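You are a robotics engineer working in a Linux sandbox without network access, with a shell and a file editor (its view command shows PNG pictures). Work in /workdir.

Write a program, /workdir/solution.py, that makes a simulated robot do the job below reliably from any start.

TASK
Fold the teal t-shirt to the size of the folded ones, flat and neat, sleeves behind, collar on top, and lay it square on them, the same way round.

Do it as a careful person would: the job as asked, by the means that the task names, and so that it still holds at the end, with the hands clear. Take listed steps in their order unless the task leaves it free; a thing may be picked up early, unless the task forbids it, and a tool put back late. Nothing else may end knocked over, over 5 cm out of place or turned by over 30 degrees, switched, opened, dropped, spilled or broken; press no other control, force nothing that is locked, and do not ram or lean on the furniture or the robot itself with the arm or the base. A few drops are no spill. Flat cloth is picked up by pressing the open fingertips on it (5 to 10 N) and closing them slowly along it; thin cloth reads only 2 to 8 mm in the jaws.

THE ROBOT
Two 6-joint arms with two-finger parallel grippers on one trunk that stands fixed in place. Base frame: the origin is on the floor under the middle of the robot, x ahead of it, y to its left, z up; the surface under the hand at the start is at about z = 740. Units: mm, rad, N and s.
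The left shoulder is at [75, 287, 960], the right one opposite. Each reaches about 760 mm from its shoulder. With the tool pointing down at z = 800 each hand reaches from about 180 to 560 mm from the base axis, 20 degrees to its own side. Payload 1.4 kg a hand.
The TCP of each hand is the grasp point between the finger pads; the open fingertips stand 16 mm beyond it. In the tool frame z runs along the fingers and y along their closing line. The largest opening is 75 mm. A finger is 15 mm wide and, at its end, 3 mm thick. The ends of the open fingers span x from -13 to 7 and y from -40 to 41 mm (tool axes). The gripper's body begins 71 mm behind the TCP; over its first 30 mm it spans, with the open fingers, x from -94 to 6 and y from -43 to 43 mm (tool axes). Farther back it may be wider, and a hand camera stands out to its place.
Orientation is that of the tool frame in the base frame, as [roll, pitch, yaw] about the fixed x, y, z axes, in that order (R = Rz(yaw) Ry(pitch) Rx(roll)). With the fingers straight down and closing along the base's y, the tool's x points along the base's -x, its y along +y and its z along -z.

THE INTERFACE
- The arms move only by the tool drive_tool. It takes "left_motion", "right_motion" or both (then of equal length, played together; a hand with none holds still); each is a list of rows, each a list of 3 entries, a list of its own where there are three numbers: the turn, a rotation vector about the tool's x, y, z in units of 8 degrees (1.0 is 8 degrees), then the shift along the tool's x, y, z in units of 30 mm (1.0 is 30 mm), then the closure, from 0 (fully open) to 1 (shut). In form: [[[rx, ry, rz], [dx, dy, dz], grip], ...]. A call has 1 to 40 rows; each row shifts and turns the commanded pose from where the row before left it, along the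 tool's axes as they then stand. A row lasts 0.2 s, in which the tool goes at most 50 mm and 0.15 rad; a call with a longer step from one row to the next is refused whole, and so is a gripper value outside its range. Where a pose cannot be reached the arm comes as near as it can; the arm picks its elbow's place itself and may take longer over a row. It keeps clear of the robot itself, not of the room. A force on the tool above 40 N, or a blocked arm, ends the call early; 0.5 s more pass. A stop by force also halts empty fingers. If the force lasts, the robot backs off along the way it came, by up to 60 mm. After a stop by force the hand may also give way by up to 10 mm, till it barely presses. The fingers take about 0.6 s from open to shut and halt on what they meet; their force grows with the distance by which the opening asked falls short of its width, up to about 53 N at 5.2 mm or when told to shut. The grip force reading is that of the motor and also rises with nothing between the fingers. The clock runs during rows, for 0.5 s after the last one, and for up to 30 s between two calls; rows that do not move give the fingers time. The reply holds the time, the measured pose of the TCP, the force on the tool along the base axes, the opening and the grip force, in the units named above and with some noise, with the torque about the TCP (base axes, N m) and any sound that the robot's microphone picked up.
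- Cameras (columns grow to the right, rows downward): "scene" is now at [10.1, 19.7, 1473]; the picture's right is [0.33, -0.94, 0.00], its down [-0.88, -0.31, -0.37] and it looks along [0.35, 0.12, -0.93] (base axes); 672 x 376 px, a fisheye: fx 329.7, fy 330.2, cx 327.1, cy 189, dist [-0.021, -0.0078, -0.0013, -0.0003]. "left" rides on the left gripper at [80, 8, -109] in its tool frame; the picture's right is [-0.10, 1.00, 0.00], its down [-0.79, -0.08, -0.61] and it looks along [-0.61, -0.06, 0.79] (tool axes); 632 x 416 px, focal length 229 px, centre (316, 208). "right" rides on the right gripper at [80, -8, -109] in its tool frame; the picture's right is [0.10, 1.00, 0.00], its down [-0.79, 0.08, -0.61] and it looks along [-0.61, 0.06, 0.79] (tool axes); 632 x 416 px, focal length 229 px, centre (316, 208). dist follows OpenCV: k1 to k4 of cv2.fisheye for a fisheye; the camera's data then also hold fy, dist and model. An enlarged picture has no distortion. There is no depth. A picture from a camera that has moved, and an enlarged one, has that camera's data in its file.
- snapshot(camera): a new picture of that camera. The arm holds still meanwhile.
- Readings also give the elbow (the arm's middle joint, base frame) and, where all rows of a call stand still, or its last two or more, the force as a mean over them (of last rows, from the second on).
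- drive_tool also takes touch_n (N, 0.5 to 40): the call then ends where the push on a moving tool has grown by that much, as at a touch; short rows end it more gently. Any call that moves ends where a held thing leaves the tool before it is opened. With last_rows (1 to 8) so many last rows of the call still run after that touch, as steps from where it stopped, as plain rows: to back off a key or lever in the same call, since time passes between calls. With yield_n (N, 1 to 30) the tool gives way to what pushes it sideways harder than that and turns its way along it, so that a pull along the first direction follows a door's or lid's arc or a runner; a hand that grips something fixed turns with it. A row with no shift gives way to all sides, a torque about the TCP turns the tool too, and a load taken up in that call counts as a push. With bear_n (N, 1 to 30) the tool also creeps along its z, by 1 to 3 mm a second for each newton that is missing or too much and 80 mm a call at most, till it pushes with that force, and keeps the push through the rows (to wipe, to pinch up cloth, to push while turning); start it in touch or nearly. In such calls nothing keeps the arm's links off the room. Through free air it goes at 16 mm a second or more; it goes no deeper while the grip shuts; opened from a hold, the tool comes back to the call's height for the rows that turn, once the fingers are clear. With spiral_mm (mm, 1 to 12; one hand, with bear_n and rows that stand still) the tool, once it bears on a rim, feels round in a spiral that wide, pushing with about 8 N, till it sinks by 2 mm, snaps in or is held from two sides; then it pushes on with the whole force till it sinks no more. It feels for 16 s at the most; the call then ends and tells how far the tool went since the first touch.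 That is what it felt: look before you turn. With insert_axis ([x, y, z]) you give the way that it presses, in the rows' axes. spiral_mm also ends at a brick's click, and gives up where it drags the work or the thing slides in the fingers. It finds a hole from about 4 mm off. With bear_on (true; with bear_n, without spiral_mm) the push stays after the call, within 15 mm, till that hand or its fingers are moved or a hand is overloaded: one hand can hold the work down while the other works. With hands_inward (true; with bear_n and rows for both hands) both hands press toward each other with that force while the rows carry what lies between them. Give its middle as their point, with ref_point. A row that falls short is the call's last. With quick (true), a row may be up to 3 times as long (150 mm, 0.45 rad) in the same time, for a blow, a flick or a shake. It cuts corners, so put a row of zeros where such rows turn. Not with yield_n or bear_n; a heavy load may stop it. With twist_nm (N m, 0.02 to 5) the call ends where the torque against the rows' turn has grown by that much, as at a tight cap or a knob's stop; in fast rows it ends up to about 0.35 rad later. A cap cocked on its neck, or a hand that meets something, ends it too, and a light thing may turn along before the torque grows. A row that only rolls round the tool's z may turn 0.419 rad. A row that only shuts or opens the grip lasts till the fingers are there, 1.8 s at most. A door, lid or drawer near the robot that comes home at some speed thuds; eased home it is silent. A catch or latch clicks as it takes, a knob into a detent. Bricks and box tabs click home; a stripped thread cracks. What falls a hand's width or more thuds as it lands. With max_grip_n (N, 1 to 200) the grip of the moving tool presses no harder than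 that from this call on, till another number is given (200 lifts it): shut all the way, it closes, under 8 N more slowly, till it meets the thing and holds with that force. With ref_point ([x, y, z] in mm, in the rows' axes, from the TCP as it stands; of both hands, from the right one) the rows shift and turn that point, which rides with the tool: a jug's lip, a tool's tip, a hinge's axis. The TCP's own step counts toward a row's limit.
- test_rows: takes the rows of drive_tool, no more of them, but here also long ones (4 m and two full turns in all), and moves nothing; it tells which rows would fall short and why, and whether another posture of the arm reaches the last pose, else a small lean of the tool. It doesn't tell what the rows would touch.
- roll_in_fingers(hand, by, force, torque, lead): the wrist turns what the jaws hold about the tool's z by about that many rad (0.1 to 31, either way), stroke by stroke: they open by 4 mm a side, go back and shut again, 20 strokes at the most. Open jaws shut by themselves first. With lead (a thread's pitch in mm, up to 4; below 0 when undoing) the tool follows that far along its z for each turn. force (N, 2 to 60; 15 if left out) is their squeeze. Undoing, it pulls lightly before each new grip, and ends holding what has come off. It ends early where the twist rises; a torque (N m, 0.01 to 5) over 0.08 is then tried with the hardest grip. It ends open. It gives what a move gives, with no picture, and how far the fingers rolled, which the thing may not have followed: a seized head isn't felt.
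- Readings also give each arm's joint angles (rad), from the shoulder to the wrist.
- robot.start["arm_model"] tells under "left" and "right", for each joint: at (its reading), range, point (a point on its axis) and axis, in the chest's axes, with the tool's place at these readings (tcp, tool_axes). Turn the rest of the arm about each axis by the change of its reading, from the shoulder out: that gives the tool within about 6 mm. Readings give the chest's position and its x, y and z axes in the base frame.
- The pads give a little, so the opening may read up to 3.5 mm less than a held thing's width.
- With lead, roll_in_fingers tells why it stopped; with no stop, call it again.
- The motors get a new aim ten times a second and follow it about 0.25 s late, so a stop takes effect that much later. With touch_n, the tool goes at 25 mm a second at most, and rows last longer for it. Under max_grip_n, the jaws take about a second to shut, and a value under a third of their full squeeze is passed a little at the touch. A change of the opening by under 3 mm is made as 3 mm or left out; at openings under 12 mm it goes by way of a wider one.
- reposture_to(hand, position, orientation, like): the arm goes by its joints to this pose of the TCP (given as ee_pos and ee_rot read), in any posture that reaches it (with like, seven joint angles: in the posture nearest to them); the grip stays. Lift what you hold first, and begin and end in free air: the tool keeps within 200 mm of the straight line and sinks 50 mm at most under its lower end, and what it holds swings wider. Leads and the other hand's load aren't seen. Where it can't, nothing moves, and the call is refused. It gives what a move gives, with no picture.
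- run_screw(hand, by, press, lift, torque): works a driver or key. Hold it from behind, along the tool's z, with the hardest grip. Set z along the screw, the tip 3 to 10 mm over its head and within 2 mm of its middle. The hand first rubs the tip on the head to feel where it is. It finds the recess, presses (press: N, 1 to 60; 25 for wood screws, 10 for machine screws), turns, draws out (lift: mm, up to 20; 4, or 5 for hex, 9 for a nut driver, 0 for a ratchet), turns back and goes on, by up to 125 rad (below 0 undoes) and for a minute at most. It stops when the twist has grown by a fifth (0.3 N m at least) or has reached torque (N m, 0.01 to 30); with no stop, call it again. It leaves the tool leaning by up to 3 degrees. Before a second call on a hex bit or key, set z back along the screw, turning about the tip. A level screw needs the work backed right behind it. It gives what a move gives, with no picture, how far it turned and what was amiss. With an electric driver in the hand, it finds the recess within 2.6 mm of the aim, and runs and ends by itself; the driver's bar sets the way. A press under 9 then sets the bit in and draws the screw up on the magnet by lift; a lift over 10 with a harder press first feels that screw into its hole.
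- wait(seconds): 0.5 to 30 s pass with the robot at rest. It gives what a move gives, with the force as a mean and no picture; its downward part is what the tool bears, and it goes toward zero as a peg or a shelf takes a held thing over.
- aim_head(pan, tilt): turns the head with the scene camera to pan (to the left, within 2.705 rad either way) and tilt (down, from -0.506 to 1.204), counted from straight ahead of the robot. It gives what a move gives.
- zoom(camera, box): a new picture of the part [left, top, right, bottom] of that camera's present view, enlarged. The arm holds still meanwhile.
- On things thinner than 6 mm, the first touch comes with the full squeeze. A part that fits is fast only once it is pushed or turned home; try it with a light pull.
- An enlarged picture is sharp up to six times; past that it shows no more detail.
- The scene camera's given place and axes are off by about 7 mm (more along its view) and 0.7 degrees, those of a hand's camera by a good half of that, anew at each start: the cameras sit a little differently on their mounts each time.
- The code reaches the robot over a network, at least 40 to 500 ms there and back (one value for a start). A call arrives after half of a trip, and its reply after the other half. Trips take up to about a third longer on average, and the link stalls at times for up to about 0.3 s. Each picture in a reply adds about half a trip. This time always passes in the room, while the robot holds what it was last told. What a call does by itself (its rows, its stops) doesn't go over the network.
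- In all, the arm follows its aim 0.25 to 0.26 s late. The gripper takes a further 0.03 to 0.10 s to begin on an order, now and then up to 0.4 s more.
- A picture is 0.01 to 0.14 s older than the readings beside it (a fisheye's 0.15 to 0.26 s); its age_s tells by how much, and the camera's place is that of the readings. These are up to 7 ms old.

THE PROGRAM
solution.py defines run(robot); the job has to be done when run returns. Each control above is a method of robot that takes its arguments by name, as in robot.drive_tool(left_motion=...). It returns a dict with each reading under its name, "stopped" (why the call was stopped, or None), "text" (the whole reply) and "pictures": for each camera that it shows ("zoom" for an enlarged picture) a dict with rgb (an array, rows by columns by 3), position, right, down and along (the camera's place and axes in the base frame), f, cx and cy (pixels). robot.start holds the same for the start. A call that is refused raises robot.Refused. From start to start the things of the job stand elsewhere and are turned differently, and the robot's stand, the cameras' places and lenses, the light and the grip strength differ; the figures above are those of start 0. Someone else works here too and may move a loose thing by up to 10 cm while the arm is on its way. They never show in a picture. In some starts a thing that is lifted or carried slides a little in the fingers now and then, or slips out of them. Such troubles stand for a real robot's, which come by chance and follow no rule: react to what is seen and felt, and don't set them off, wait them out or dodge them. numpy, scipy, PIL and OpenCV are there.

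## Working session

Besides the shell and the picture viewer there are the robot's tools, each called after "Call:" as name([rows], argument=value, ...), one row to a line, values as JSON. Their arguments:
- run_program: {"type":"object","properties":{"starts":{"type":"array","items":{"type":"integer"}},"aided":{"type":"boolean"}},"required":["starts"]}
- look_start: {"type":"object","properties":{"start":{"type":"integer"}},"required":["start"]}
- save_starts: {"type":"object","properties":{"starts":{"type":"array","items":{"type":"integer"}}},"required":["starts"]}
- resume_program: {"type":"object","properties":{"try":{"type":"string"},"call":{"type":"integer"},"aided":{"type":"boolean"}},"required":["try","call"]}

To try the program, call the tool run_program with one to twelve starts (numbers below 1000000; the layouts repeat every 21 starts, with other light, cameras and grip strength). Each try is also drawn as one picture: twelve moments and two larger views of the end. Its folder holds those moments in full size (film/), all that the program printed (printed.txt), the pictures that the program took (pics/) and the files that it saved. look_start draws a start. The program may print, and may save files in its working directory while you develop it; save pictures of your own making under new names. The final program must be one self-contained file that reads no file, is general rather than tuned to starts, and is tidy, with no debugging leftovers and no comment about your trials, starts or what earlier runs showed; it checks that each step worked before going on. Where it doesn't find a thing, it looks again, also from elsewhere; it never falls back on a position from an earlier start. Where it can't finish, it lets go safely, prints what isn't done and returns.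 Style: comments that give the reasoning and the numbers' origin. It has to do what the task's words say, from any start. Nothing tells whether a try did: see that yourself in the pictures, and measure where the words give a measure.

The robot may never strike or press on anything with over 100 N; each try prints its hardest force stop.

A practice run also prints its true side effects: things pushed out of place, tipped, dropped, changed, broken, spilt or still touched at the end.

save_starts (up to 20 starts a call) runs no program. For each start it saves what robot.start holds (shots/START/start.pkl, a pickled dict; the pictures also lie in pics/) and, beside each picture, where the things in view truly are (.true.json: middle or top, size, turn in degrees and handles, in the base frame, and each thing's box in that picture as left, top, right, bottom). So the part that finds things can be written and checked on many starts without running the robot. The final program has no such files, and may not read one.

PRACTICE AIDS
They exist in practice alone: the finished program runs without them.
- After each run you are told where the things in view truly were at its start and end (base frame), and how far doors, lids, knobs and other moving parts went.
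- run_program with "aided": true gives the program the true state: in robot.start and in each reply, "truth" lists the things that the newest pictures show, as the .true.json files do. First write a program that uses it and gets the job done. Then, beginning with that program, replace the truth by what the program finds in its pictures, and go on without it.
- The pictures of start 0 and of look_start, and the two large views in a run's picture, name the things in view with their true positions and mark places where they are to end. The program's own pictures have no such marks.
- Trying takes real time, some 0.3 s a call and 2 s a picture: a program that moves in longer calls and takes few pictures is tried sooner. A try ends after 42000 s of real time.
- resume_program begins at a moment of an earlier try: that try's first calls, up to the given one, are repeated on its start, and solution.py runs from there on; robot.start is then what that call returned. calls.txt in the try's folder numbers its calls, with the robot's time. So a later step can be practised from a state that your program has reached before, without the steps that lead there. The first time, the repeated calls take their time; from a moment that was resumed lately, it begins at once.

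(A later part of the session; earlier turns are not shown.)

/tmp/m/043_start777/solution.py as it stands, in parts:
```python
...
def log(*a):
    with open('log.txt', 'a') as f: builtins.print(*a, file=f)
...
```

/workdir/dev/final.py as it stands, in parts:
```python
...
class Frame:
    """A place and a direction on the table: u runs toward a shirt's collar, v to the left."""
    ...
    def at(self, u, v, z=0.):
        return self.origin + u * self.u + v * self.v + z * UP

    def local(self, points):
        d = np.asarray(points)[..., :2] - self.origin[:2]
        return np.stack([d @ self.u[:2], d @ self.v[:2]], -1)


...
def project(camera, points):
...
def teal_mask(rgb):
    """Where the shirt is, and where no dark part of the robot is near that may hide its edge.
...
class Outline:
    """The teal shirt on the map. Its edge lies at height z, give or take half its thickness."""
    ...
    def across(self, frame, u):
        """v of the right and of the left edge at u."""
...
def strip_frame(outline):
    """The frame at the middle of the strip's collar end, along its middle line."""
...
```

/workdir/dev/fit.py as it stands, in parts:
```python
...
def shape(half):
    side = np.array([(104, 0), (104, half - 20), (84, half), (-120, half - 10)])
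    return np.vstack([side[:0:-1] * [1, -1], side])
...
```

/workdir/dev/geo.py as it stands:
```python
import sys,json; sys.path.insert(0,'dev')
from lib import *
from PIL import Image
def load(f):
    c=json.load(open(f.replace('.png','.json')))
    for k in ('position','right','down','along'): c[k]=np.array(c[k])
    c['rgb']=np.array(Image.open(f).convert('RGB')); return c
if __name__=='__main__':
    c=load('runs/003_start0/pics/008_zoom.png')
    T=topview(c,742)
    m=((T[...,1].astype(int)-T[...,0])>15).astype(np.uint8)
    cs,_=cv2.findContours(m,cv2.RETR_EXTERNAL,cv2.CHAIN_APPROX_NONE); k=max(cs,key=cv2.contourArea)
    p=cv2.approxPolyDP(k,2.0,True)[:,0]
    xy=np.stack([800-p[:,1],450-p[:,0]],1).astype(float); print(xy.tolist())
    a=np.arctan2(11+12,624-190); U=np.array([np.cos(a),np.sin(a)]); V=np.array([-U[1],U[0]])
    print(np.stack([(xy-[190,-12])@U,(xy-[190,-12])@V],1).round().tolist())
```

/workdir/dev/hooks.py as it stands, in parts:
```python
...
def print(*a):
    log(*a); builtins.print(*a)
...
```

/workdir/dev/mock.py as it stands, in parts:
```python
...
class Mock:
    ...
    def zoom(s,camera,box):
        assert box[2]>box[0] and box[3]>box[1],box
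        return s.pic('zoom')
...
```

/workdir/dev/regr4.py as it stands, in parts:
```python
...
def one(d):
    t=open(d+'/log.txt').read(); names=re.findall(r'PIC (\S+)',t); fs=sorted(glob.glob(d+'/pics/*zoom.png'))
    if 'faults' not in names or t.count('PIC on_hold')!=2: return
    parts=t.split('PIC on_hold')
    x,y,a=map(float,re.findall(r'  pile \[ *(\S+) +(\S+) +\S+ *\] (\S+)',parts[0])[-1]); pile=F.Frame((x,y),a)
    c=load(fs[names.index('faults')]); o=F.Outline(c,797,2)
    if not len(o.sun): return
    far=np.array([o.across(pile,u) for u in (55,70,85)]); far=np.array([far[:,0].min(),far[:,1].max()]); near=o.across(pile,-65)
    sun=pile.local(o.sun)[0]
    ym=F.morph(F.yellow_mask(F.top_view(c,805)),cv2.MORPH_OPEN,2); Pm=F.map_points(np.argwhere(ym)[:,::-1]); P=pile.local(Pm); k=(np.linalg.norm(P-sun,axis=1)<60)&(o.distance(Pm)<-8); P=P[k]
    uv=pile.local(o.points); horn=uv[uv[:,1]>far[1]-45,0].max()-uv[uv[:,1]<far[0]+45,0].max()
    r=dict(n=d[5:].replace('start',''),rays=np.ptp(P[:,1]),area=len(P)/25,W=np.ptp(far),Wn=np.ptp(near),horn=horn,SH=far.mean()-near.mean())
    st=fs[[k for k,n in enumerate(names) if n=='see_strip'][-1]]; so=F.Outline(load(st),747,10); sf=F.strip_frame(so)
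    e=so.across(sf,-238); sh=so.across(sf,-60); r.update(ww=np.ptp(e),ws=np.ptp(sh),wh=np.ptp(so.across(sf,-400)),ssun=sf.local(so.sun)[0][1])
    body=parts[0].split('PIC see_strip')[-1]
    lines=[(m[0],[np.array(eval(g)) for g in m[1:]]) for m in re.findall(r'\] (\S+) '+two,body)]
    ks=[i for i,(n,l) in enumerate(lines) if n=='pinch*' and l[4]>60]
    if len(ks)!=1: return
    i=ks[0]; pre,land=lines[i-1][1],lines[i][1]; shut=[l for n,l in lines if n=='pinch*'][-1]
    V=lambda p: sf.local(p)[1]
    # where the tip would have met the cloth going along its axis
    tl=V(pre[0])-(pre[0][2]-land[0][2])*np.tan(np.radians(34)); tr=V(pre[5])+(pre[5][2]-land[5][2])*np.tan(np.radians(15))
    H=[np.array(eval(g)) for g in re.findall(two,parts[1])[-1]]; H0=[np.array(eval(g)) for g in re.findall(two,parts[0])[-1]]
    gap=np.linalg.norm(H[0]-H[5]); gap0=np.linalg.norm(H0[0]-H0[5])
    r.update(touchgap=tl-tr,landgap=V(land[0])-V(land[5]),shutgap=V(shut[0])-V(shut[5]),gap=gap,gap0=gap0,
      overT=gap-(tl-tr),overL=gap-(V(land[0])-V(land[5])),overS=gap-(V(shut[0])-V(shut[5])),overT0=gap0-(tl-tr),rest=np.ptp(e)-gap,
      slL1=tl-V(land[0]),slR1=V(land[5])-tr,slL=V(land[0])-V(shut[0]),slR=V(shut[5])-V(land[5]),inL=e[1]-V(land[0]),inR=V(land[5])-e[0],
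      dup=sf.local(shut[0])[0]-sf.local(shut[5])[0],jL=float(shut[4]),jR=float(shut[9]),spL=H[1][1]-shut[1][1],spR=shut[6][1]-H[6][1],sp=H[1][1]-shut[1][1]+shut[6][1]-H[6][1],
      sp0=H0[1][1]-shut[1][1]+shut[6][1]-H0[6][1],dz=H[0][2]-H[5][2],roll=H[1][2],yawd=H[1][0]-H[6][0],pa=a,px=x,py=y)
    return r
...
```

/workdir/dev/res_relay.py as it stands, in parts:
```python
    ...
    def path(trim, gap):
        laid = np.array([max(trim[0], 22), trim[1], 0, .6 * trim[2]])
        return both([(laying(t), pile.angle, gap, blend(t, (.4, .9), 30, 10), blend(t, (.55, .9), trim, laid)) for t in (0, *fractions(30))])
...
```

Call:
run_program(starts=[1029,1030,1032,1034,1036,1037,1039,1041,1042,1044,1047,1048])

```text
start 1029: the program ran to its end; ended at 228 s after 110 calls; force stops 0; side effects: none; picture: runs/059_start1029/film.png
truly, at the start (base frame, mm): teal t-shirt middle [421.0, 0.0, 742.0], its own corners (two of the hem, then the upper outer ends) [[199.0, -178.0, 742.0], [181.0, 154.0, 742.0], [523.0, 258.0, 743.0], [549.0, -246.0, 743.0]], the middle of its top edge [624.0, 11.0, 742.0], 100% lying open; folded white t-shirt middle [336.0, -409.0, 771.0], turned -73.0 degrees; folded yellow t-shirt middle [346.0, -398.0, 750.0], turned -75.0 degrees
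truly, at the end (base frame, mm): teal t-shirt middle [360.0, -429.0, 797.0], its own corners (two of the hem, then the upper outer ends) [[438.0, -332.0, 789.0], [467.0, -452.0, 783.0], [380.0, -405.0, 794.0], [419.0, -468.0, 796.0]], the middle of its top edge [465.0, -383.0, 783.0], 27% lying open; folded white t-shirt middle [365.0, -419.0, 771.0], turned -72.0 degrees; folded yellow t-shirt middle [374.0, -409.0, 750.0], turned -74.0 degrees
Folded to [238. 199.] mm on a pile of [234. 192.] mm; near, right, far and left edge stand out by [-2. 10.  7. -3.] mm.
Done.

start 1030: the program ran to its end; ended at 216 s after 107 calls; force stops 0; side effects: none; picture: runs/059_start1030/film.png
truly, at the start (base frame, mm): teal t-shirt middle [421.0, 50.0, 742.0], its own corners (two of the hem, then the upper outer ends) [[199.0, -128.0, 742.0], [181.0, 204.0, 742.0], [523.0, 308.0, 743.0], [549.0, -196.0, 743.0]], the middle of its top edge [624.0, 61.0, 742.0], 100% lying open; folded white t-shirt middle [288.0, -291.0, 771.0], turned -93.0 degrees; folded yellow t-shirt middle [298.0, -290.0, 750.0], turned -95.0 degrees
truly, at the end (base frame, mm): teal t-shirt middle [291.0, -292.0, 794.0], its own corners (two of the hem, then the upper outer ends) [[398.0, -266.0, 786.0], [376.0, -304.0, 787.0], [353.0, -242.0, 796.0], [332.0, -351.0, 801.0]], the middle of its top edge [405.0, -291.0, 783.0], 27% lying open; folded white t-shirt middle [310.0, -290.0, 771.0], turned -92.0 degrees; folded yellow t-shirt middle [319.0, -289.0, 750.0], turned -95.0 degrees
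Folded to [233. 191.] mm on a pile of [230. 190.] mm; near, right, far and left edge stand out by [ 7.  2. -4. -1.] mm.
Done.

start 1032: the program ran to its end; ended at 266 s after 110 calls; force stops 0; side effects: none; picture: runs/059_start1032/film.png
truly, at the start (base frame, mm): teal t-shirt middle [448.0, -11.0, 742.0], its own corners (two of the hem, then the upper outer ends) [[225.0, -189.0, 742.0], [208.0, 144.0, 742.0], [550.0, 247.0, 743.0], [576.0, -257.0, 743.0]], the middle of its top edge [651.0, 0.0, 742.0], 100% lying open; folded white t-shirt middle [410.0, -454.0, 771.0], turned -76.0 degrees; folded yellow t-shirt middle [420.0, -441.0, 750.0], turned -79.0 degrees
truly, at the end (base frame, mm): teal t-shirt middle [419.0, -464.0, 796.0], its own corners (two of the hem, then the upper outer ends) [[511.0, -422.0, 787.0], [508.0, -444.0, 791.0], [449.0, -398.0, 791.0], [502.0, -489.0, 800.0]], the middle of its top edge [521.0, -447.0, 784.0], 26% lying open; folded white t-shirt middle [414.0, -462.0, 771.0], turned -74.0 degrees; folded yellow t-shirt middle [424.0, -451.0, 750.0], turned -76.0 degrees
Folded to [231. 188.] mm on a pile of [232. 190.] mm; near, right, far and left edge stand out by [-11.   2.  10.  -4.] mm.
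Done.

start 1034: the program ran to its end; ended at 276 s after 142 calls; force stops 0; side effects: none; picture: runs/059_start1034/film.png
truly, at the start (base frame, mm): teal t-shirt middle [421.0, -50.0, 742.0], its own corners (two of the hem, then the upper outer ends) [[199.0, -228.0, 742.0], [181.0, 104.0, 742.0], [523.0, 208.0, 743.0], [549.0, -296.0, 743.0]], the middle of its top edge [624.0, -39.0, 742.0], 100% lying open; folded white t-shirt middle [306.0, -453.0, 771.0], turned -75.0 degrees; folded yellow t-shirt middle [316.0, -441.0, 750.0], turned -78.0 degrees
truly, at the end (base frame, mm): teal t-shirt middle [321.0, -461.0, 796.0], its own corners (two of the hem, then the upper outer ends) [[420.0, -408.0, 788.0], [406.0, -451.0, 790.0], [378.0, -406.0, 791.0], [380.0, -498.0, 807.0]], the middle of its top edge [425.0, -421.0, 788.0], 26% lying open; folded white t-shirt middle [328.0, -460.0, 771.0], turned -73.0 degrees; folded yellow t-shirt middle [337.0, -450.0, 750.0], turned -75.0 degrees
Folded to [232. 188.] mm on a pile of [226. 187.] mm; near, right, far and left edge stand out by [-3. -0.  9.  1.] mm.
Done.

start 1036: the program ran to its end; ended at 225 s after 111 calls; force stops 0; side effects: none; picture: runs/059_start1036/film.png
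truly, at the start (base frame, mm): teal t-shirt middle [527.0, 132.0, 742.0], its own corners (two of the hem, then the upper outer ends) [[305.0, -46.0, 742.0], [287.0, 286.0, 742.0], [629.0, 390.0, 743.0], [655.0, -114.0, 743.0]], the middle of its top edge [730.0, 143.0, 742.0], 100% lying open; folded white t-shirt middle [458.0, -290.0, 771.0], turned -103.0 degrees; folded yellow t-shirt middle [468.0, -291.0, 750.0], turned -105.0 degrees
truly, at the end (base frame, mm): teal t-shirt middle [444.0, -299.0, 795.0], its own corners (two of the hem, then the upper outer ends) [[519.0, -287.0, 798.0], [542.0, -332.0, 793.0], [485.0, -247.0, 799.0], [487.0, -357.0, 800.0]], the middle of its top edge [557.0, -298.0, 783.0], 26% lying open; folded white t-shirt middle [465.0, -304.0, 771.0], turned -101.0 degrees; folded yellow t-shirt middle [474.0, -307.0, 750.0], turned -103.0 degrees
Folded to [228. 183.] mm on a pile of [221. 185.] mm; near, right, far and left edge stand out by [ 4. -5.  2.  3.] mm.
Done.

start 1037: the program ran to its end; ended at 216 s after 109 calls; force stops 0; side effects: none; picture: runs/059_start1037/film.png
truly, at the start (base frame, mm): teal t-shirt middle [521.0, 50.0, 742.0], its own corners (two of the hem, then the upper outer ends) [[299.0, -128.0, 742.0], [281.0, 204.0, 742.0], [623.0, 308.0, 743.0], [649.0, -196.0, 743.0]], the middle of its top edge [724.0, 61.0, 742.0], 100% lying open; folded white t-shirt middle [477.0, -333.0, 771.0], turned -72.0 degrees; folded yellow t-shirt middle [487.0, -323.0, 750.0], turned -75.0 degrees
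truly, at the end (base frame, mm): teal t-shirt middle [496.0, -344.0, 794.0], its own corners (two of the hem, then the upper outer ends) [[571.0, -295.0, 787.0], [586.0, -326.0, 786.0], [563.0, -283.0, 791.0], [550.0, -371.0, 797.0]], the middle of its top edge [606.0, -315.0, 783.0], 28% lying open; folded white t-shirt middle [501.0, -340.0, 771.0], turned -76.0 degrees; folded yellow t-shirt middle [511.0, -328.0, 750.0], turned -79.0 degrees
Folded to [233. 195.] mm on a pile of [230. 188.] mm; near, right, far and left edge stand out by [ 0.  7.  3. -0.] mm.
Done.

start 1039: the program ran to its end; ended at 243 s after 113 calls; force stops 0; side effects: none; picture: runs/059_start1039/film.png
truly, at the start (base frame, mm): teal t-shirt middle [506.0, 126.0, 742.0], its own corners (two of the hem, then the upper outer ends) [[300.0, -71.0, 742.0], [253.0, 258.0, 742.0], [584.0, 392.0, 743.0], [655.0, -108.0, 743.0]], the middle of its top edge [707.0, 155.0, 742.0], 100% lying open; folded white t-shirt middle [467.0, -352.0, 771.0], turned -88.0 degrees; folded yellow t-shirt middle [477.0, -348.0, 750.0], turned -91.0 degrees
truly, at the end (base frame, mm): teal t-shirt middle [452.0, -347.0, 796.0], its own corners (two of the hem, then the upper outer ends) [[550.0, -276.0, 783.0], [547.0, -402.0, 786.0], [494.0, -298.0, 804.0], [519.0, -364.0, 794.0]], the middle of its top edge [566.0, -338.0, 783.0], 28% lying open; folded white t-shirt middle [462.0, -352.0, 771.0], turned -88.0 degrees; folded yellow t-shirt middle [472.0, -348.0, 750.0], turned -90.0 degrees
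Folded to [231. 208.] mm on a pile of [226. 190.] mm; near, right, far and left edge stand out by [ 1. -6.  3. 23.] mm.
Done.

start 1041: the program ran to its end; ended at 207 s after 106 calls; force stops 0; side effects: none; picture: runs/059_start1041/film.png
truly, at the start (base frame, mm): teal t-shirt middle [421.0, 50.0, 742.0], its own corners (two of the hem, then the upper outer ends) [[199.0, -128.0, 742.0], [181.0, 204.0, 742.0], [523.0, 308.0, 743.0], [549.0, -196.0, 743.0]], the middle of its top edge [624.0, 61.0, 742.0], 100% lying open; folded white t-shirt middle [409.0, -367.0, 771.0], turned -81.0 degrees; folded yellow t-shirt middle [420.0, -356.0, 750.0], turned -84.0 degrees
truly, at the end (base frame, mm): teal t-shirt middle [398.0, -371.0, 793.0], its own corners (two of the hem, then the upper outer ends) [[486.0, -301.0, 787.0], [503.0, -371.0, 788.0], [437.0, -316.0, 791.0], [466.0, -405.0, 797.0]], the middle of its top edge [506.0, -344.0, 787.0], 27% lying open; folded white t-shirt middle [412.0, -375.0, 771.0], turned -77.0 degrees; folded yellow t-shirt middle [422.0, -363.0, 750.0], turned -80.0 degrees
Folded to [230. 198.] mm on a pile of [228. 188.] mm; near, right, far and left edge stand out by [ 2. -8. -0. 18.] mm.
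Done.

start 1042: the program ran to its end; ended at 234 s after 110 calls; force stops 0; side effects: none; picture: runs/059_start1042/film.png
truly, at the start (base frame, mm): teal t-shirt middle [421.0, 100.0, 742.0], its own corners (two of the hem, then the upper outer ends) [[199.0, -78.0, 742.0], [181.0, 254.0, 742.0], [523.0, 358.0, 743.0], [549.0, -146.0, 743.0]], the middle of its top edge [624.0, 111.0, 742.0], 100% lying open; folded white t-shirt middle [276.0, -231.0, 771.0], turned -88.0 degrees; folded yellow t-shirt middle [286.0, -227.0, 750.0], turned -91.0 degrees
truly, at the end (base frame, mm): teal t-shirt middle [279.0, -241.0, 796.0], its own corners (two of the hem, then the upper outer ends) [[366.0, -197.0, 795.0], [367.0, -238.0, 786.0], [352.0, -222.0, 787.0], [326.0, -296.0, 808.0]], the middle of its top edge [391.0, -222.0, 783.0], 27% lying open; folded white t-shirt middle [303.0, -228.0, 771.0], turned -87.0 degrees; folded yellow t-shirt middle [312.0, -222.0, 750.0], turned -88.0 degrees
Folded to [237. 182.] mm on a pile of [231. 190.] mm; near, right, far and left edge stand out by [ 2.  2.  4. -9.] mm.
Done.

start 1044: the program ran to its end; ended at 260 s after 112 calls; force stops 0; side effects: none; picture: runs/059_start1044/film.png
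truly, at the start (base frame, mm): teal t-shirt middle [465.0, -51.0, 742.0], its own corners (two of the hem, then the upper outer ends) [[241.0, -227.0, 742.0], [227.0, 105.0, 742.0], [568.0, 206.0, 743.0], [591.0, -298.0, 743.0]], the middle of its top edge [668.0, -42.0, 742.0], 100% lying open; folded white t-shirt middle [362.0, -482.0, 771.0], turned -77.0 degrees; folded yellow t-shirt middle [373.0, -470.0, 750.0], turned -80.0 degrees
truly, at the end (base frame, mm): teal t-shirt middle [379.0, -499.0, 794.0], its own corners (two of the hem, then the upper outer ends) [[467.0, -449.0, 790.0], [476.0, -499.0, 787.0], [433.0, -444.0, 792.0], [410.0, -560.0, 798.0]], the middle of its top edge [492.0, -483.0, 785.0], 27% lying open; folded white t-shirt middle [383.0, -493.0, 771.0], turned -82.0 degrees; folded yellow t-shirt middle [395.0, -483.0, 750.0], turned -84.0 degrees
Folded to [226. 197.] mm on a pile of [228. 189.] mm; near, right, far and left edge stand out by [-12.  11.   9.  -3.] mm.
Done.

start 1047: the program ran to its end; ended at 225 s after 116 calls; force stops 0; side effects: none; picture: runs/059_start1047/film.png
truly, at the start (base frame, mm): teal t-shirt middle [421.0, 0.0, 742.0], its own corners (two of the hem, then the upper outer ends) [[199.0, -178.0, 742.0], [181.0, 154.0, 742.0], [523.0, 258.0, 743.0], [549.0, -246.0, 743.0]], the middle of its top edge [624.0, 11.0, 742.0], 100% lying open; folded white t-shirt middle [287.0, -370.0, 771.0], turned -94.0 degrees; folded yellow t-shirt middle [297.0, -371.0, 750.0], turned -97.0 degrees
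truly, at the end (base frame, mm): teal t-shirt middle [304.0, -371.0, 797.0], its own corners (two of the hem, then the upper outer ends) [[398.0, -372.0, 792.0], [407.0, -407.0, 789.0], [353.0, -373.0, 795.0], [335.0, -429.0, 806.0]], the middle of its top edge [412.0, -370.0, 789.0], 25% lying open; folded white t-shirt middle [313.0, -367.0, 771.0], turned -97.0 degrees; folded yellow t-shirt middle [323.0, -371.0, 750.0], turned -100.0 degrees
Folded to [222. 182.] mm on a pile of [226. 186.] mm; near, right, far and left edge stand out by [-6.  4.  1. -7.] mm.
Done.

start 1048: the program ran to its end; ended at 252 s after 112 calls; force stops 0; side effects: none; picture: runs/059_start1048/film.png
truly, at the start (base frame, mm): teal t-shirt middle [416.0, -50.0, 742.0], its own corners (two of the hem, then the upper outer ends) [[199.0, -235.0, 742.0], [172.0, 97.0, 742.0], [510.0, 210.0, 743.0], [551.0, -293.0, 743.0]], the middle of its top edge [618.0, -34.0, 742.0], 100% lying open; folded white t-shirt middle [324.0, -491.0, 771.0], turned -79.0 degrees; folded yellow t-shirt middle [335.0, -479.0, 750.0], turned -82.0 degrees
truly, at the end (base frame, mm): teal t-shirt middle [343.0, -493.0, 794.0], its own corners (two of the hem, then the upper outer ends) [[444.0, -446.0, 787.0], [444.0, -486.0, 790.0], [391.0, -430.0, 796.0], [382.0, -542.0, 796.0]], the middle of its top edge [449.0, -463.0, 790.0], 26% lying open; folded white t-shirt middle [353.0, -492.0, 771.0], turned -77.0 degrees; folded yellow t-shirt middle [364.0, -481.0, 750.0], turned -80.0 degrees
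Folded to [227. 185.] mm on a pile of [225. 185.] mm; near, right, far and left edge stand out by [-1.  1.  3. -1.] mm.
Done.
```

```bash
cd /workdir; cmp solution.py dev/final_059.py; python3 dev/plain.py 059 6 1.0; grep -c . runs/059*/printed.txt; grep -h -i -E 'anew|pleat' runs/059*/printed.txt; python3 - <<'EOF'
import glob,cv2,numpy as np
ims=[]
for d in sorted(glob.glob('runs/059_*')):
    f=sorted(glob.glob(d+'/pics/*zoom.png'))[-1]; im=cv2.imread(f); h,w=im.shape[:2]; s=440/max(h,w); im=cv2.resize(im,(int(w*s),int(h*s)),interpolation=cv2.INTER_AREA)
    c=np.zeros((440,440,3),np.uint8); c[:im.shape[0],:im.shape[1]]=(255*(im/255.)**.75).astype(np.uint8); cv2.putText(c,d[-4:],(3,16),0,.6,(0,0,255),1); ims.append(c)
cv2.imwrite('pics/sheet_a.png',np.vstack([np.hstack(ims[i:i+4]) for i in range(0,12,4)]))
EOF
```

```text
059_start1029 looks while held: 2
059_start1030 looks while held: 2
059_start1032 looks while held: 2
059_start1034 looks while held: 2
059_start1036 looks while held: 2
059_start1037 looks while held: 2
059_start1039 looks while held: 2
059_start1041 looks while held: 2
059_start1042 looks while held: 2
059_start1044 looks while held: 2
059_start1047 looks while held: 2
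059_start1048 looks while held: 2
(660, 1740, 3)
runs/059_start1029/printed.txt:2
runs/059_start1030/printed.txt:2
runs/059_start1032/printed.txt:2
runs/059_start1034/printed.txt:2
runs/059_start1036/printed.txt:2
runs/059_start1037/printed.txt:2
runs/059_start1039/printed.txt:2
runs/059_start1041/printed.txt:2
runs/059_start1042/printed.txt:2
runs/059_start1044/printed.txt:2
runs/059_start1047/printed.txt:2
runs/059_start1048/printed.txt:2
```

View /workdir/pics/sheet.png

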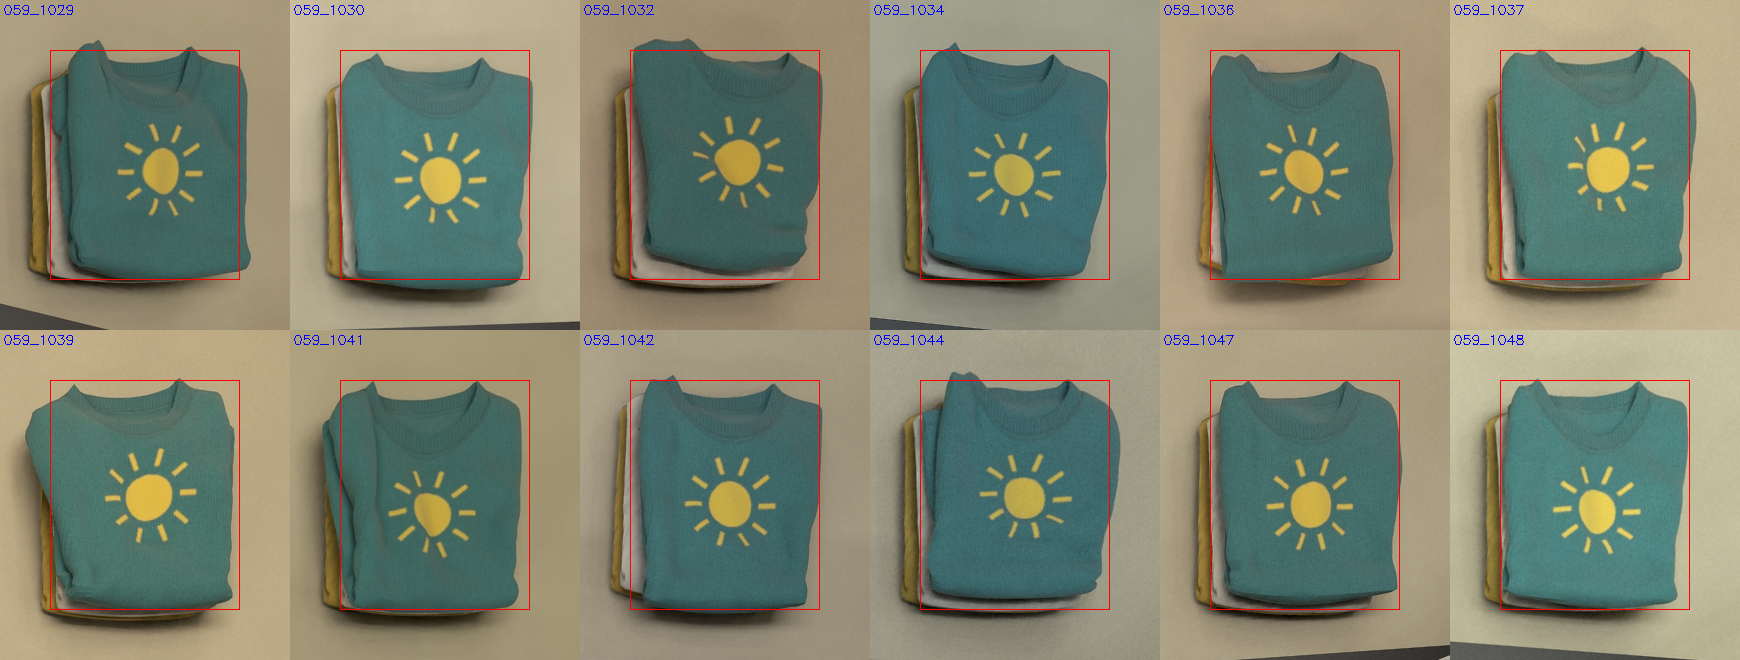

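View /workdir/pics/sheet_a.png

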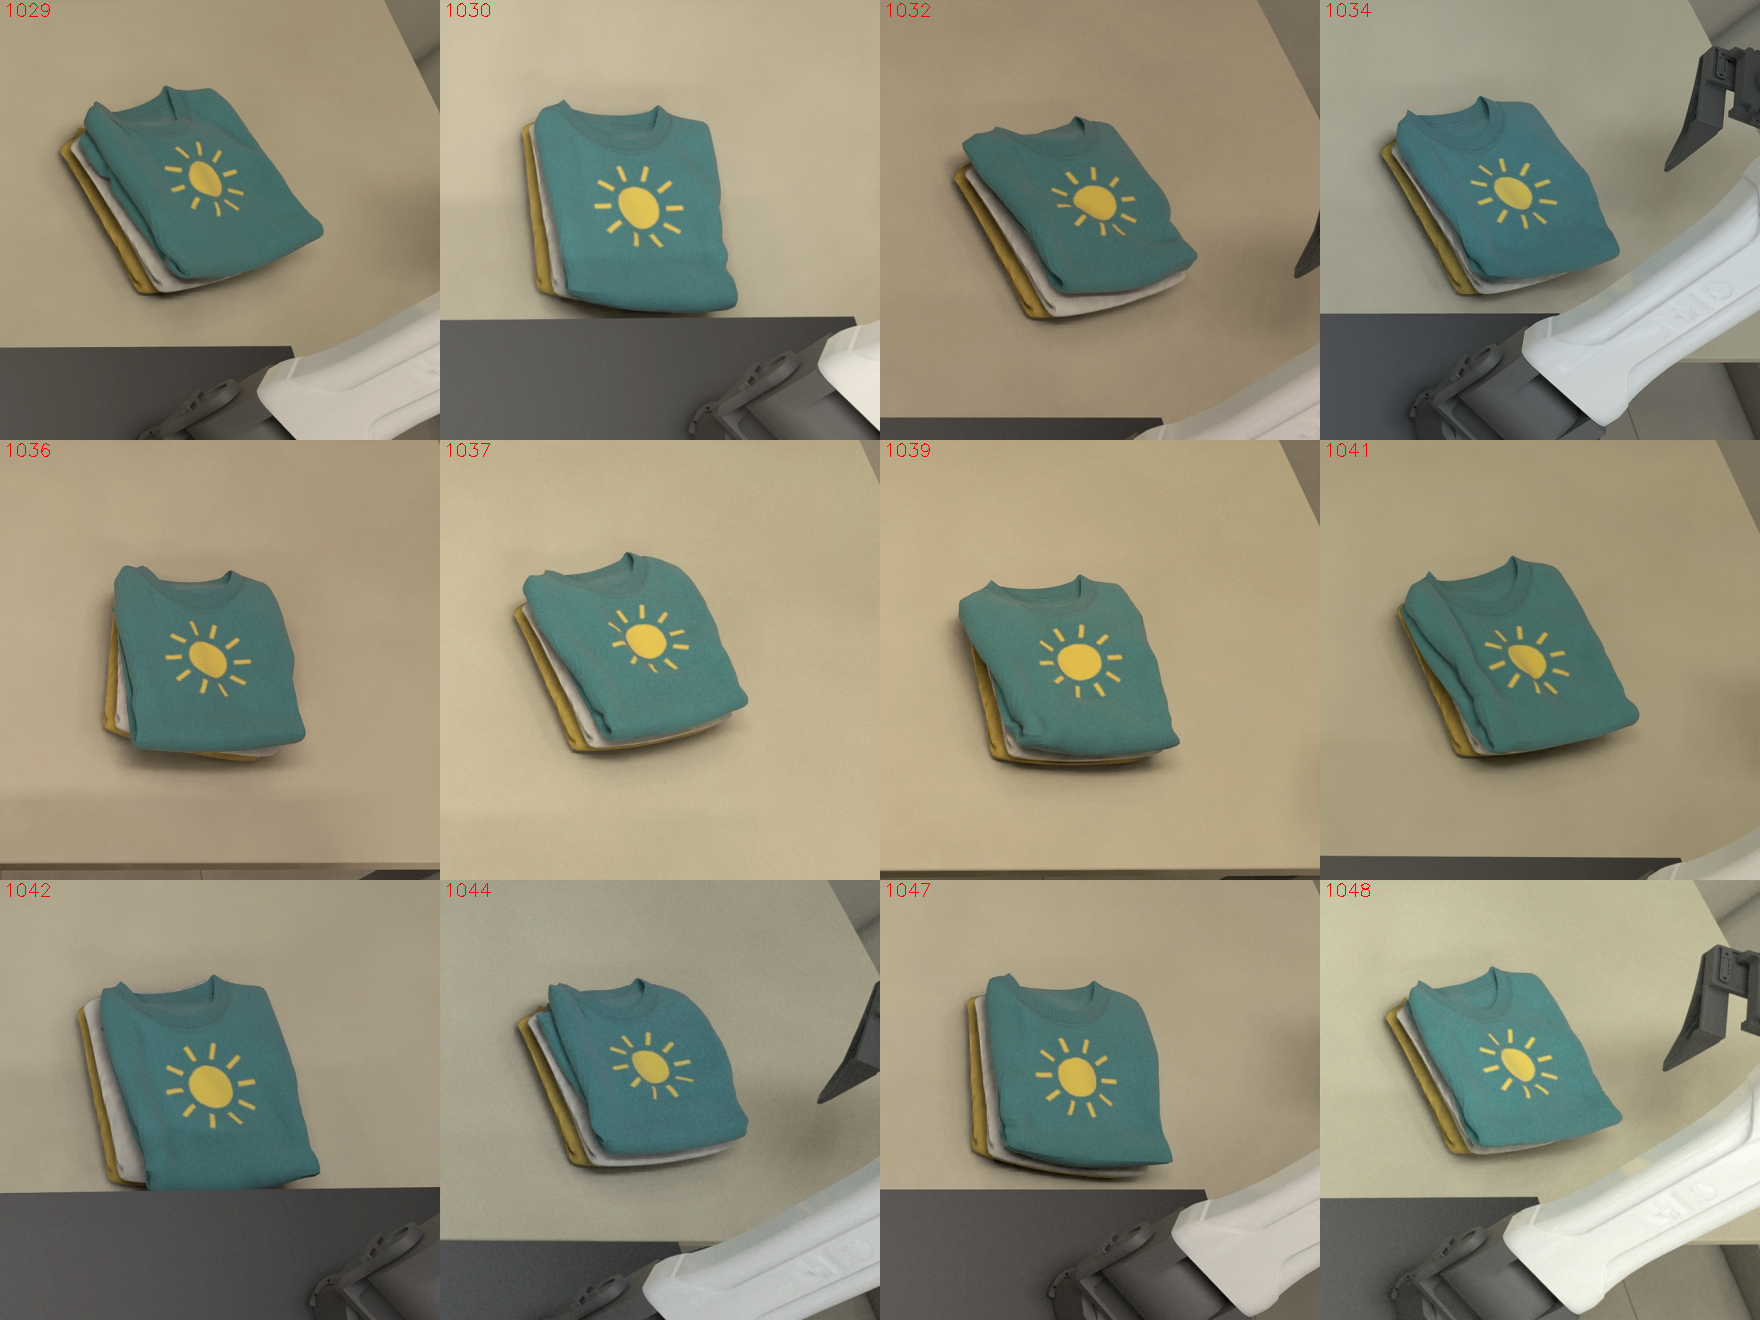

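```bash
cd /workdir; cat > dev/regr5.py <<'EOF'
# final edges against what see_trim saw and did
import sys,glob,re,numpy as np,cv2,pickle; sys.path.insert(0,'/workdir/dev')
from geo import load
import final as F
from multiprocessing import Pool
two=r'\| l ([-\d,]+) a([-\d,]+) e([-\d,]+) F([-\d,]+) w([\d.]+) \| r ([-\d,]+) a([-\d,]+) e([-\d,]+) F([-\d,]+) w([\d.]+)'
def one(d):
    t=open(d+'/log.txt').read(); names=re.findall(r'PIC (\S+)',t); fs=sorted(glob.glob(d+'/pics/*zoom.png'))
    if 'faults' not in names or t.count('PIC on_hold')!=2: return
    parts=t.split('PIC on_hold')
    x,y,a=map(float,re.findall(r'  pile \[ *(\S+) +(\S+) +\S+ *\] (\S+)',parts[0])[-1]); pile=F.Frame((x,y),a)
    o=F.Outline(load(fs[names.index('faults')]),795,2); uv=pile.local(o.points); far=uv[uv[:,0]>0,1]; near=o.across(pile,-65)
    so=F.Outline(load(fs[[k for k,n in enumerate(names) if n=='see_strip'][-1]]),747,10); sf=F.strip_frame(so)
    r=dict(n=d[5:].replace('start',''),L=far.max()-94.5,R=-far.min()-94.5,nearc=near.mean(),pa=a,px=x,py=y,ww=np.ptp(so.across(sf,-238)),ws=np.ptp(so.across(sf,-60)),ssun=sf.local(so.sun)[0][1])
    r['c']=(r['L']-r['R'])/2; r['W']=r['L']+r['R']
    shut=[[np.array(eval(g)) for g in m] for m in re.findall(r'pinch\* '+two,parts[0])][-1]
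    for i,k in enumerate([k for k,n in enumerate(names) if n=='on_hold']):
        H=[np.array(eval(g)) for g in re.findall(two,parts[i])[-1]]; mid=(H[0]+H[5])/2; fr=F.Frame(mid,sf.angle if i==0 else a)
        c=load(fs[k]); z,v=np.meshgrid(np.arange(0,-290,-1.),np.arange(150,-150,-1.),indexing='ij')
        m=cv2.remap(F.teal_mask(c['rgb'])[0],F.project(c,fr.at(5,0,mid[2])+v[...,None]*fr.v+z[...,None]*F.UP).astype(np.float32),None,cv2.INTER_NEAREST)>0
        for nm,(p,q) in dict(a=(30,60),b=(70,110),c=(110,160),d=(160,260)).items():
            s=m&(z<=-p)&(z>=-q)
            if i==0 or nm=='b': r[f'l{nm}{i}'],r[f'r{nm}{i}']=(v[s].max()+20-94.5,11-v[s].min()-94.5) if s.any() else (0,0)
        r[f'dz{i}']=H[0][2]-H[5][2]; r[f'spL{i}']=H[1][1]-shut[1][1]; r[f'spR{i}']=shut[6][1]-H[6][1]; r[f'roll{i}']=H[1][2]; r[f'yaw{i}']=H[1][0]-H[6][0]
    r['lean']=(r['lb0']-r['rb0'])/2; r['wide']=r['lb0']+r['rb0']; r['mv']=pile.local(mid)[1]
    return r
if __name__=='__main__':
    rows=[r for r in Pool(8).map(one,sorted(sum((glob.glob(f'runs/{r}*') for r in sys.argv[1].split(',')),[]))) if r]
    pickle.dump(rows,open('/tmp/rows5.pkl','wb')); K=list(rows[0])[1:]; A=np.array([[float(r[k]) for k in K] for r in rows]); print(len(A))
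    show='L R c nearc lb0 rb0 lc0 rc0 lean dz0 dz1 spL1 spR1 roll1 mv pa px py ww ws ssun'.split(); print(' '*9+''.join(f'{k:>6}' for k in show))
    for r in sorted(rows,key=lambda r:-r['L']): print(f"{r['n']:9}"+''.join(f'{r[k]:6.0f}' for k in show))
    print('mean     '+''.join(f'{A[:,K.index(k)].mean():6.0f}' for k in show)); print('sd       '+''.join(f'{A[:,K.index(k)].std():6.1f}' for k in show))
    for tg in ('L','R','c','W'):
        y=A[:,K.index(tg)]; print(tg,sorted(((float(round(np.corrcoef(A[:,i],y)[0,1],2)),k) for i,k in enumerate(K) if A[:,i].std()>0 and k not in 'L R c W'.split()),key=lambda q:-abs(q[0]))[:10])
EOF
python3 dev/regr5.py 052,053,058; cut -d' ' -f4 runs/059_start1034/calls.txt | uniq -c | tr '\n' ';' | tr -s ' '
```

```text
36
              L     R     c nearc   lb0   rb0   lc0   rc0  lean   dz0   dz1  spL1  spR1 roll1    mv    pa    px    py    ww    ws  ssun
058_1018     29    -3    16    -0     6     8     8    10    -1    -4     8    27    20    56     4     2   460  -234   177   171     1
052_968      23    -1    12     4    -2    -6    -4    -6     2     3     0    11     6    62     5    -5   351  -324   167   165    -1
053_1001     20    -6    13    -1     4    10     4    14    -3    -1     6    22    15    57     4    -6   334  -331   179   176   -16
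058_1020     19   -12    15     2    16    -0    20     2     8     1    -4    28    10    44     4     8   396  -317   169   167    -8
058_1017     19     2     8     1     6     8     8     8    -1     0     4    22    14    59     4    -3   473  -212   164   163    -4
053_991      17   -12    15     4     8    -2     4     0     5    -1    -8    26    10    58     5    -3   395  -302   160   157     1
053_988      12     8     2   -10   -10    22   -14    24   -16     0    26     9    24    56     5    -3   337  -297   161   179     1
058_1019     12    17    -3    12    -0    28    -2    36   -14     0    11    22    23    52     4    -5   342  -331   161   177    -7
052_970      10     2     4     4     8    -2    12    -2     6     1    -6    24     6    55     5    -5   406  -276   166   161     3
058_1015      8    -4     6    -3    12     4    12     4     4    -1     7    29    14    65     3    -5   448  -234   170   161    -3
052_972       6    -0     3     1     6    -2     6    -4     4     1    -6    22     7    49     5    -3   336  -336   177   168    -7
058_1010      5     1     2     5    -2    14    -6    20    -8    -1     8    17    21    60     5    -4   348  -329   165   158    -4
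053_990       5     6    -1     2    -0     4    -6     4    -2     0     6    16    10    66     5     4   390  -315   165   174    -5
052_966       4     5    -0    -3    14    -6    10    -4    10     0    -1    29     4    32     7     5   340  -326   166   169    -7
053_989       3     6    -2    -8   -10    -6   -10    -6    -2     0     1    -1    -4    66     4    -3   351  -320   168   171    -2
058_1008      2    13    -5    -3    -4    10    -8    10    -8    -3    14    15    14    49     4    14   350  -327   167   167   -10
052_983       2    -3     2     3    -4    -6    -6    -8     2     0    -6    11     1    53     5    -8   357  -267   169   162    -5
052_969       2     5    -2    -0    -2    10     0    14    -6     1     1    10    17    61     6     6   402  -308   167   170   -12
058_1014      1     2    -0     3     0    -2    -2    -2     2    -4     6    19     7    53     4    -3   353  -320   166   165    -1
053_1005      1     1    -0    -2     6    14     8    16    -4     1     2    23    20    42     5    -4   340  -324   173   169    -6
058_1012      0     3    -1    -5     4    12     0    10    -4    -1     6    26    20    58     4    -2   402  -281   172   167    -4
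053_1003      0     1    -1     0     8    -0     8     2     4     0     2    23     7    49     3     4   377  -325   170   167   -10
058_1016     -0     7    -3    -6    -2    14    -2    22    -8    -2    16    16    18    56     2     3   487  -215   169   166    -7
058_1022     -1   -10     5    -0    -2     6    -2     6    -4    -3     3    18    15    55     4    -4   346  -326   172   164   -12
053_1002     -4     6    -5     6   -12     6   -14     6    -8    -1    14    10    14    63     3     4   349  -332   166   169    -1
058_1009     -4    -6     1    -2   -10     4   -16     8    -8     0     8     5    11    48     5    -2   334  -289   161   165     1
052_979      -5     1    -3    -5    -2    -6    -4    -4     2     1     0    13     6    30     4     9   350  -233   166   167    -2
052_975      -5    -2    -2     3    -8    -2    -8    -0    -2     1    -2     8     8    62     3    -4   472  -210   165   164   -10
052_973      -6    -6     0    -4    18    -0    24    -2     9     0    -7    25     7    49     4    -4   453  -216   162   166    -1
053_1000     -6     3    -5     1    12    -8     2    -6    10     0    -1    27     2    30     5    -1   344  -243   161   162   -13
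053_992     -10    10   -10     6   -14    -0   -18    -0    -6     2    13     2     6    61     5     6   348  -331   164   172    -1
053_987     -10   -10     0    -4    -6     6    -8     6    -6    -3    16    18    14    51     6    12   348  -330   176   169    -8
053_1004    -11     6    -8    -2     4   -10     2   -14     7    -2    -7    16    -3    54     4    -9   376  -282   178   167    -5
052_985     -11    -1    -5    -6   -16     4    -6     8   -10     1    -3     3    13    66     4     4   332  -331   153   161   -10
052_981     -11     7    -9    -0   -14   -10   -20    -8    -2     3     1     2    -2    64     2     6   370  -330   153   165    -3
052_977     -15     2    -8     7    -8    16   -10    20   -12    -1     4     9    24    62     2    -4   327  -328   159   166    -8
mean          3     1     1    -0     0     4    -1     5    -2    -0     4    17    11    54     4    -0   376  -295   167   167    -5
sd         10.5   6.6   6.7   4.4   8.8   9.0  10.0  10.6   6.8   1.7   7.7   8.5   7.4   9.4   1.0   5.5  45.9  42.0   6.2   4.9   4.6
L [(0.53, 'lb1'), (0.47, 'wide'), (0.46, 'spL1'), (0.43, 'la0'), (0.42, 'lb0'), (0.41, 'lc0'), (0.4, 'ld0'), (0.31, 'yaw1'), (0.29, 'ww'), (0.29, 'ra0')]
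R [(-0.46, 'ld0'), (0.41, 'ws'), (-0.4, 'la0'), (-0.4, 'lc0'), (-0.4, 'lean'), (0.38, 'dz1'), (-0.35, 'lb0'), (0.33, 'rb1'), (-0.32, 'spL1'), (0.26, 'rb0')]
c [(0.54, 'ld0'), (0.53, 'la0'), (0.52, 'spL1'), (0.51, 'lc0'), (0.5, 'lb0'), (0.44, 'lb1'), (0.4, 'wide'), (-0.36, 'rb1'), (0.34, 'ww'), (0.31, 'lean')]
W [(0.46, 'lb1'), (0.4, 'ra0'), (0.4, 'wide'), (0.38, 'ws'), (0.33, 'rb0'), (0.33, 'rc0'), (0.28, 'rd0'), (0.25, 'dz1'), (0.25, 'spR1'), (0.24, 'spL1')]
 1 drive_tool; 1 aim_head; 1 snapshot; 2 zoom; 1 drive_tool; 1 snapshot; 5 drive_tool; 1 zoom; 1 drive_tool; 1 snapshot; 6 drive_tool; 1 snapshot; 12 drive_tool; 1 zoom; 1 drive_tool; 1 snapshot; 6 drive_tool; 1 snapshot; 10 drive_tool; 1 snapshot; 1 zoom; 6 drive_tool; 1 snapshot; 6 drive_tool; 2 snapshot; 1 zoom; 1 drive_tool; 2 snapshot; 8 drive_tool; 1 zoom; 17 drive_tool; 1 snapshot; 1 zoom; 1 drive_tool; 1 zoom; 3 drive_tool; 2 zoom; 7 drive_tool; 2 zoom; 6 drive_tool; 2 zoom; 6 drive_tool; 2 zoom; 6 drive_tool; 1 zoom;
```

```bash
cd /workdir && cmp solution.py dev/final_059.py && echo "solution.py == final_059.py" && python3 -m py_compile solution.py && echo compiles && wc -l solution.py && grep -nE "open\(|np\.load|pickle|imread|imwrite|truth|\.save\(" solution.py; ls -d */ | head -30
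```

```text
solution.py == final_059.py
compiles
1224 solution.py
__pycache__/
dev/
pics/
runs/
shots/
start0/
```

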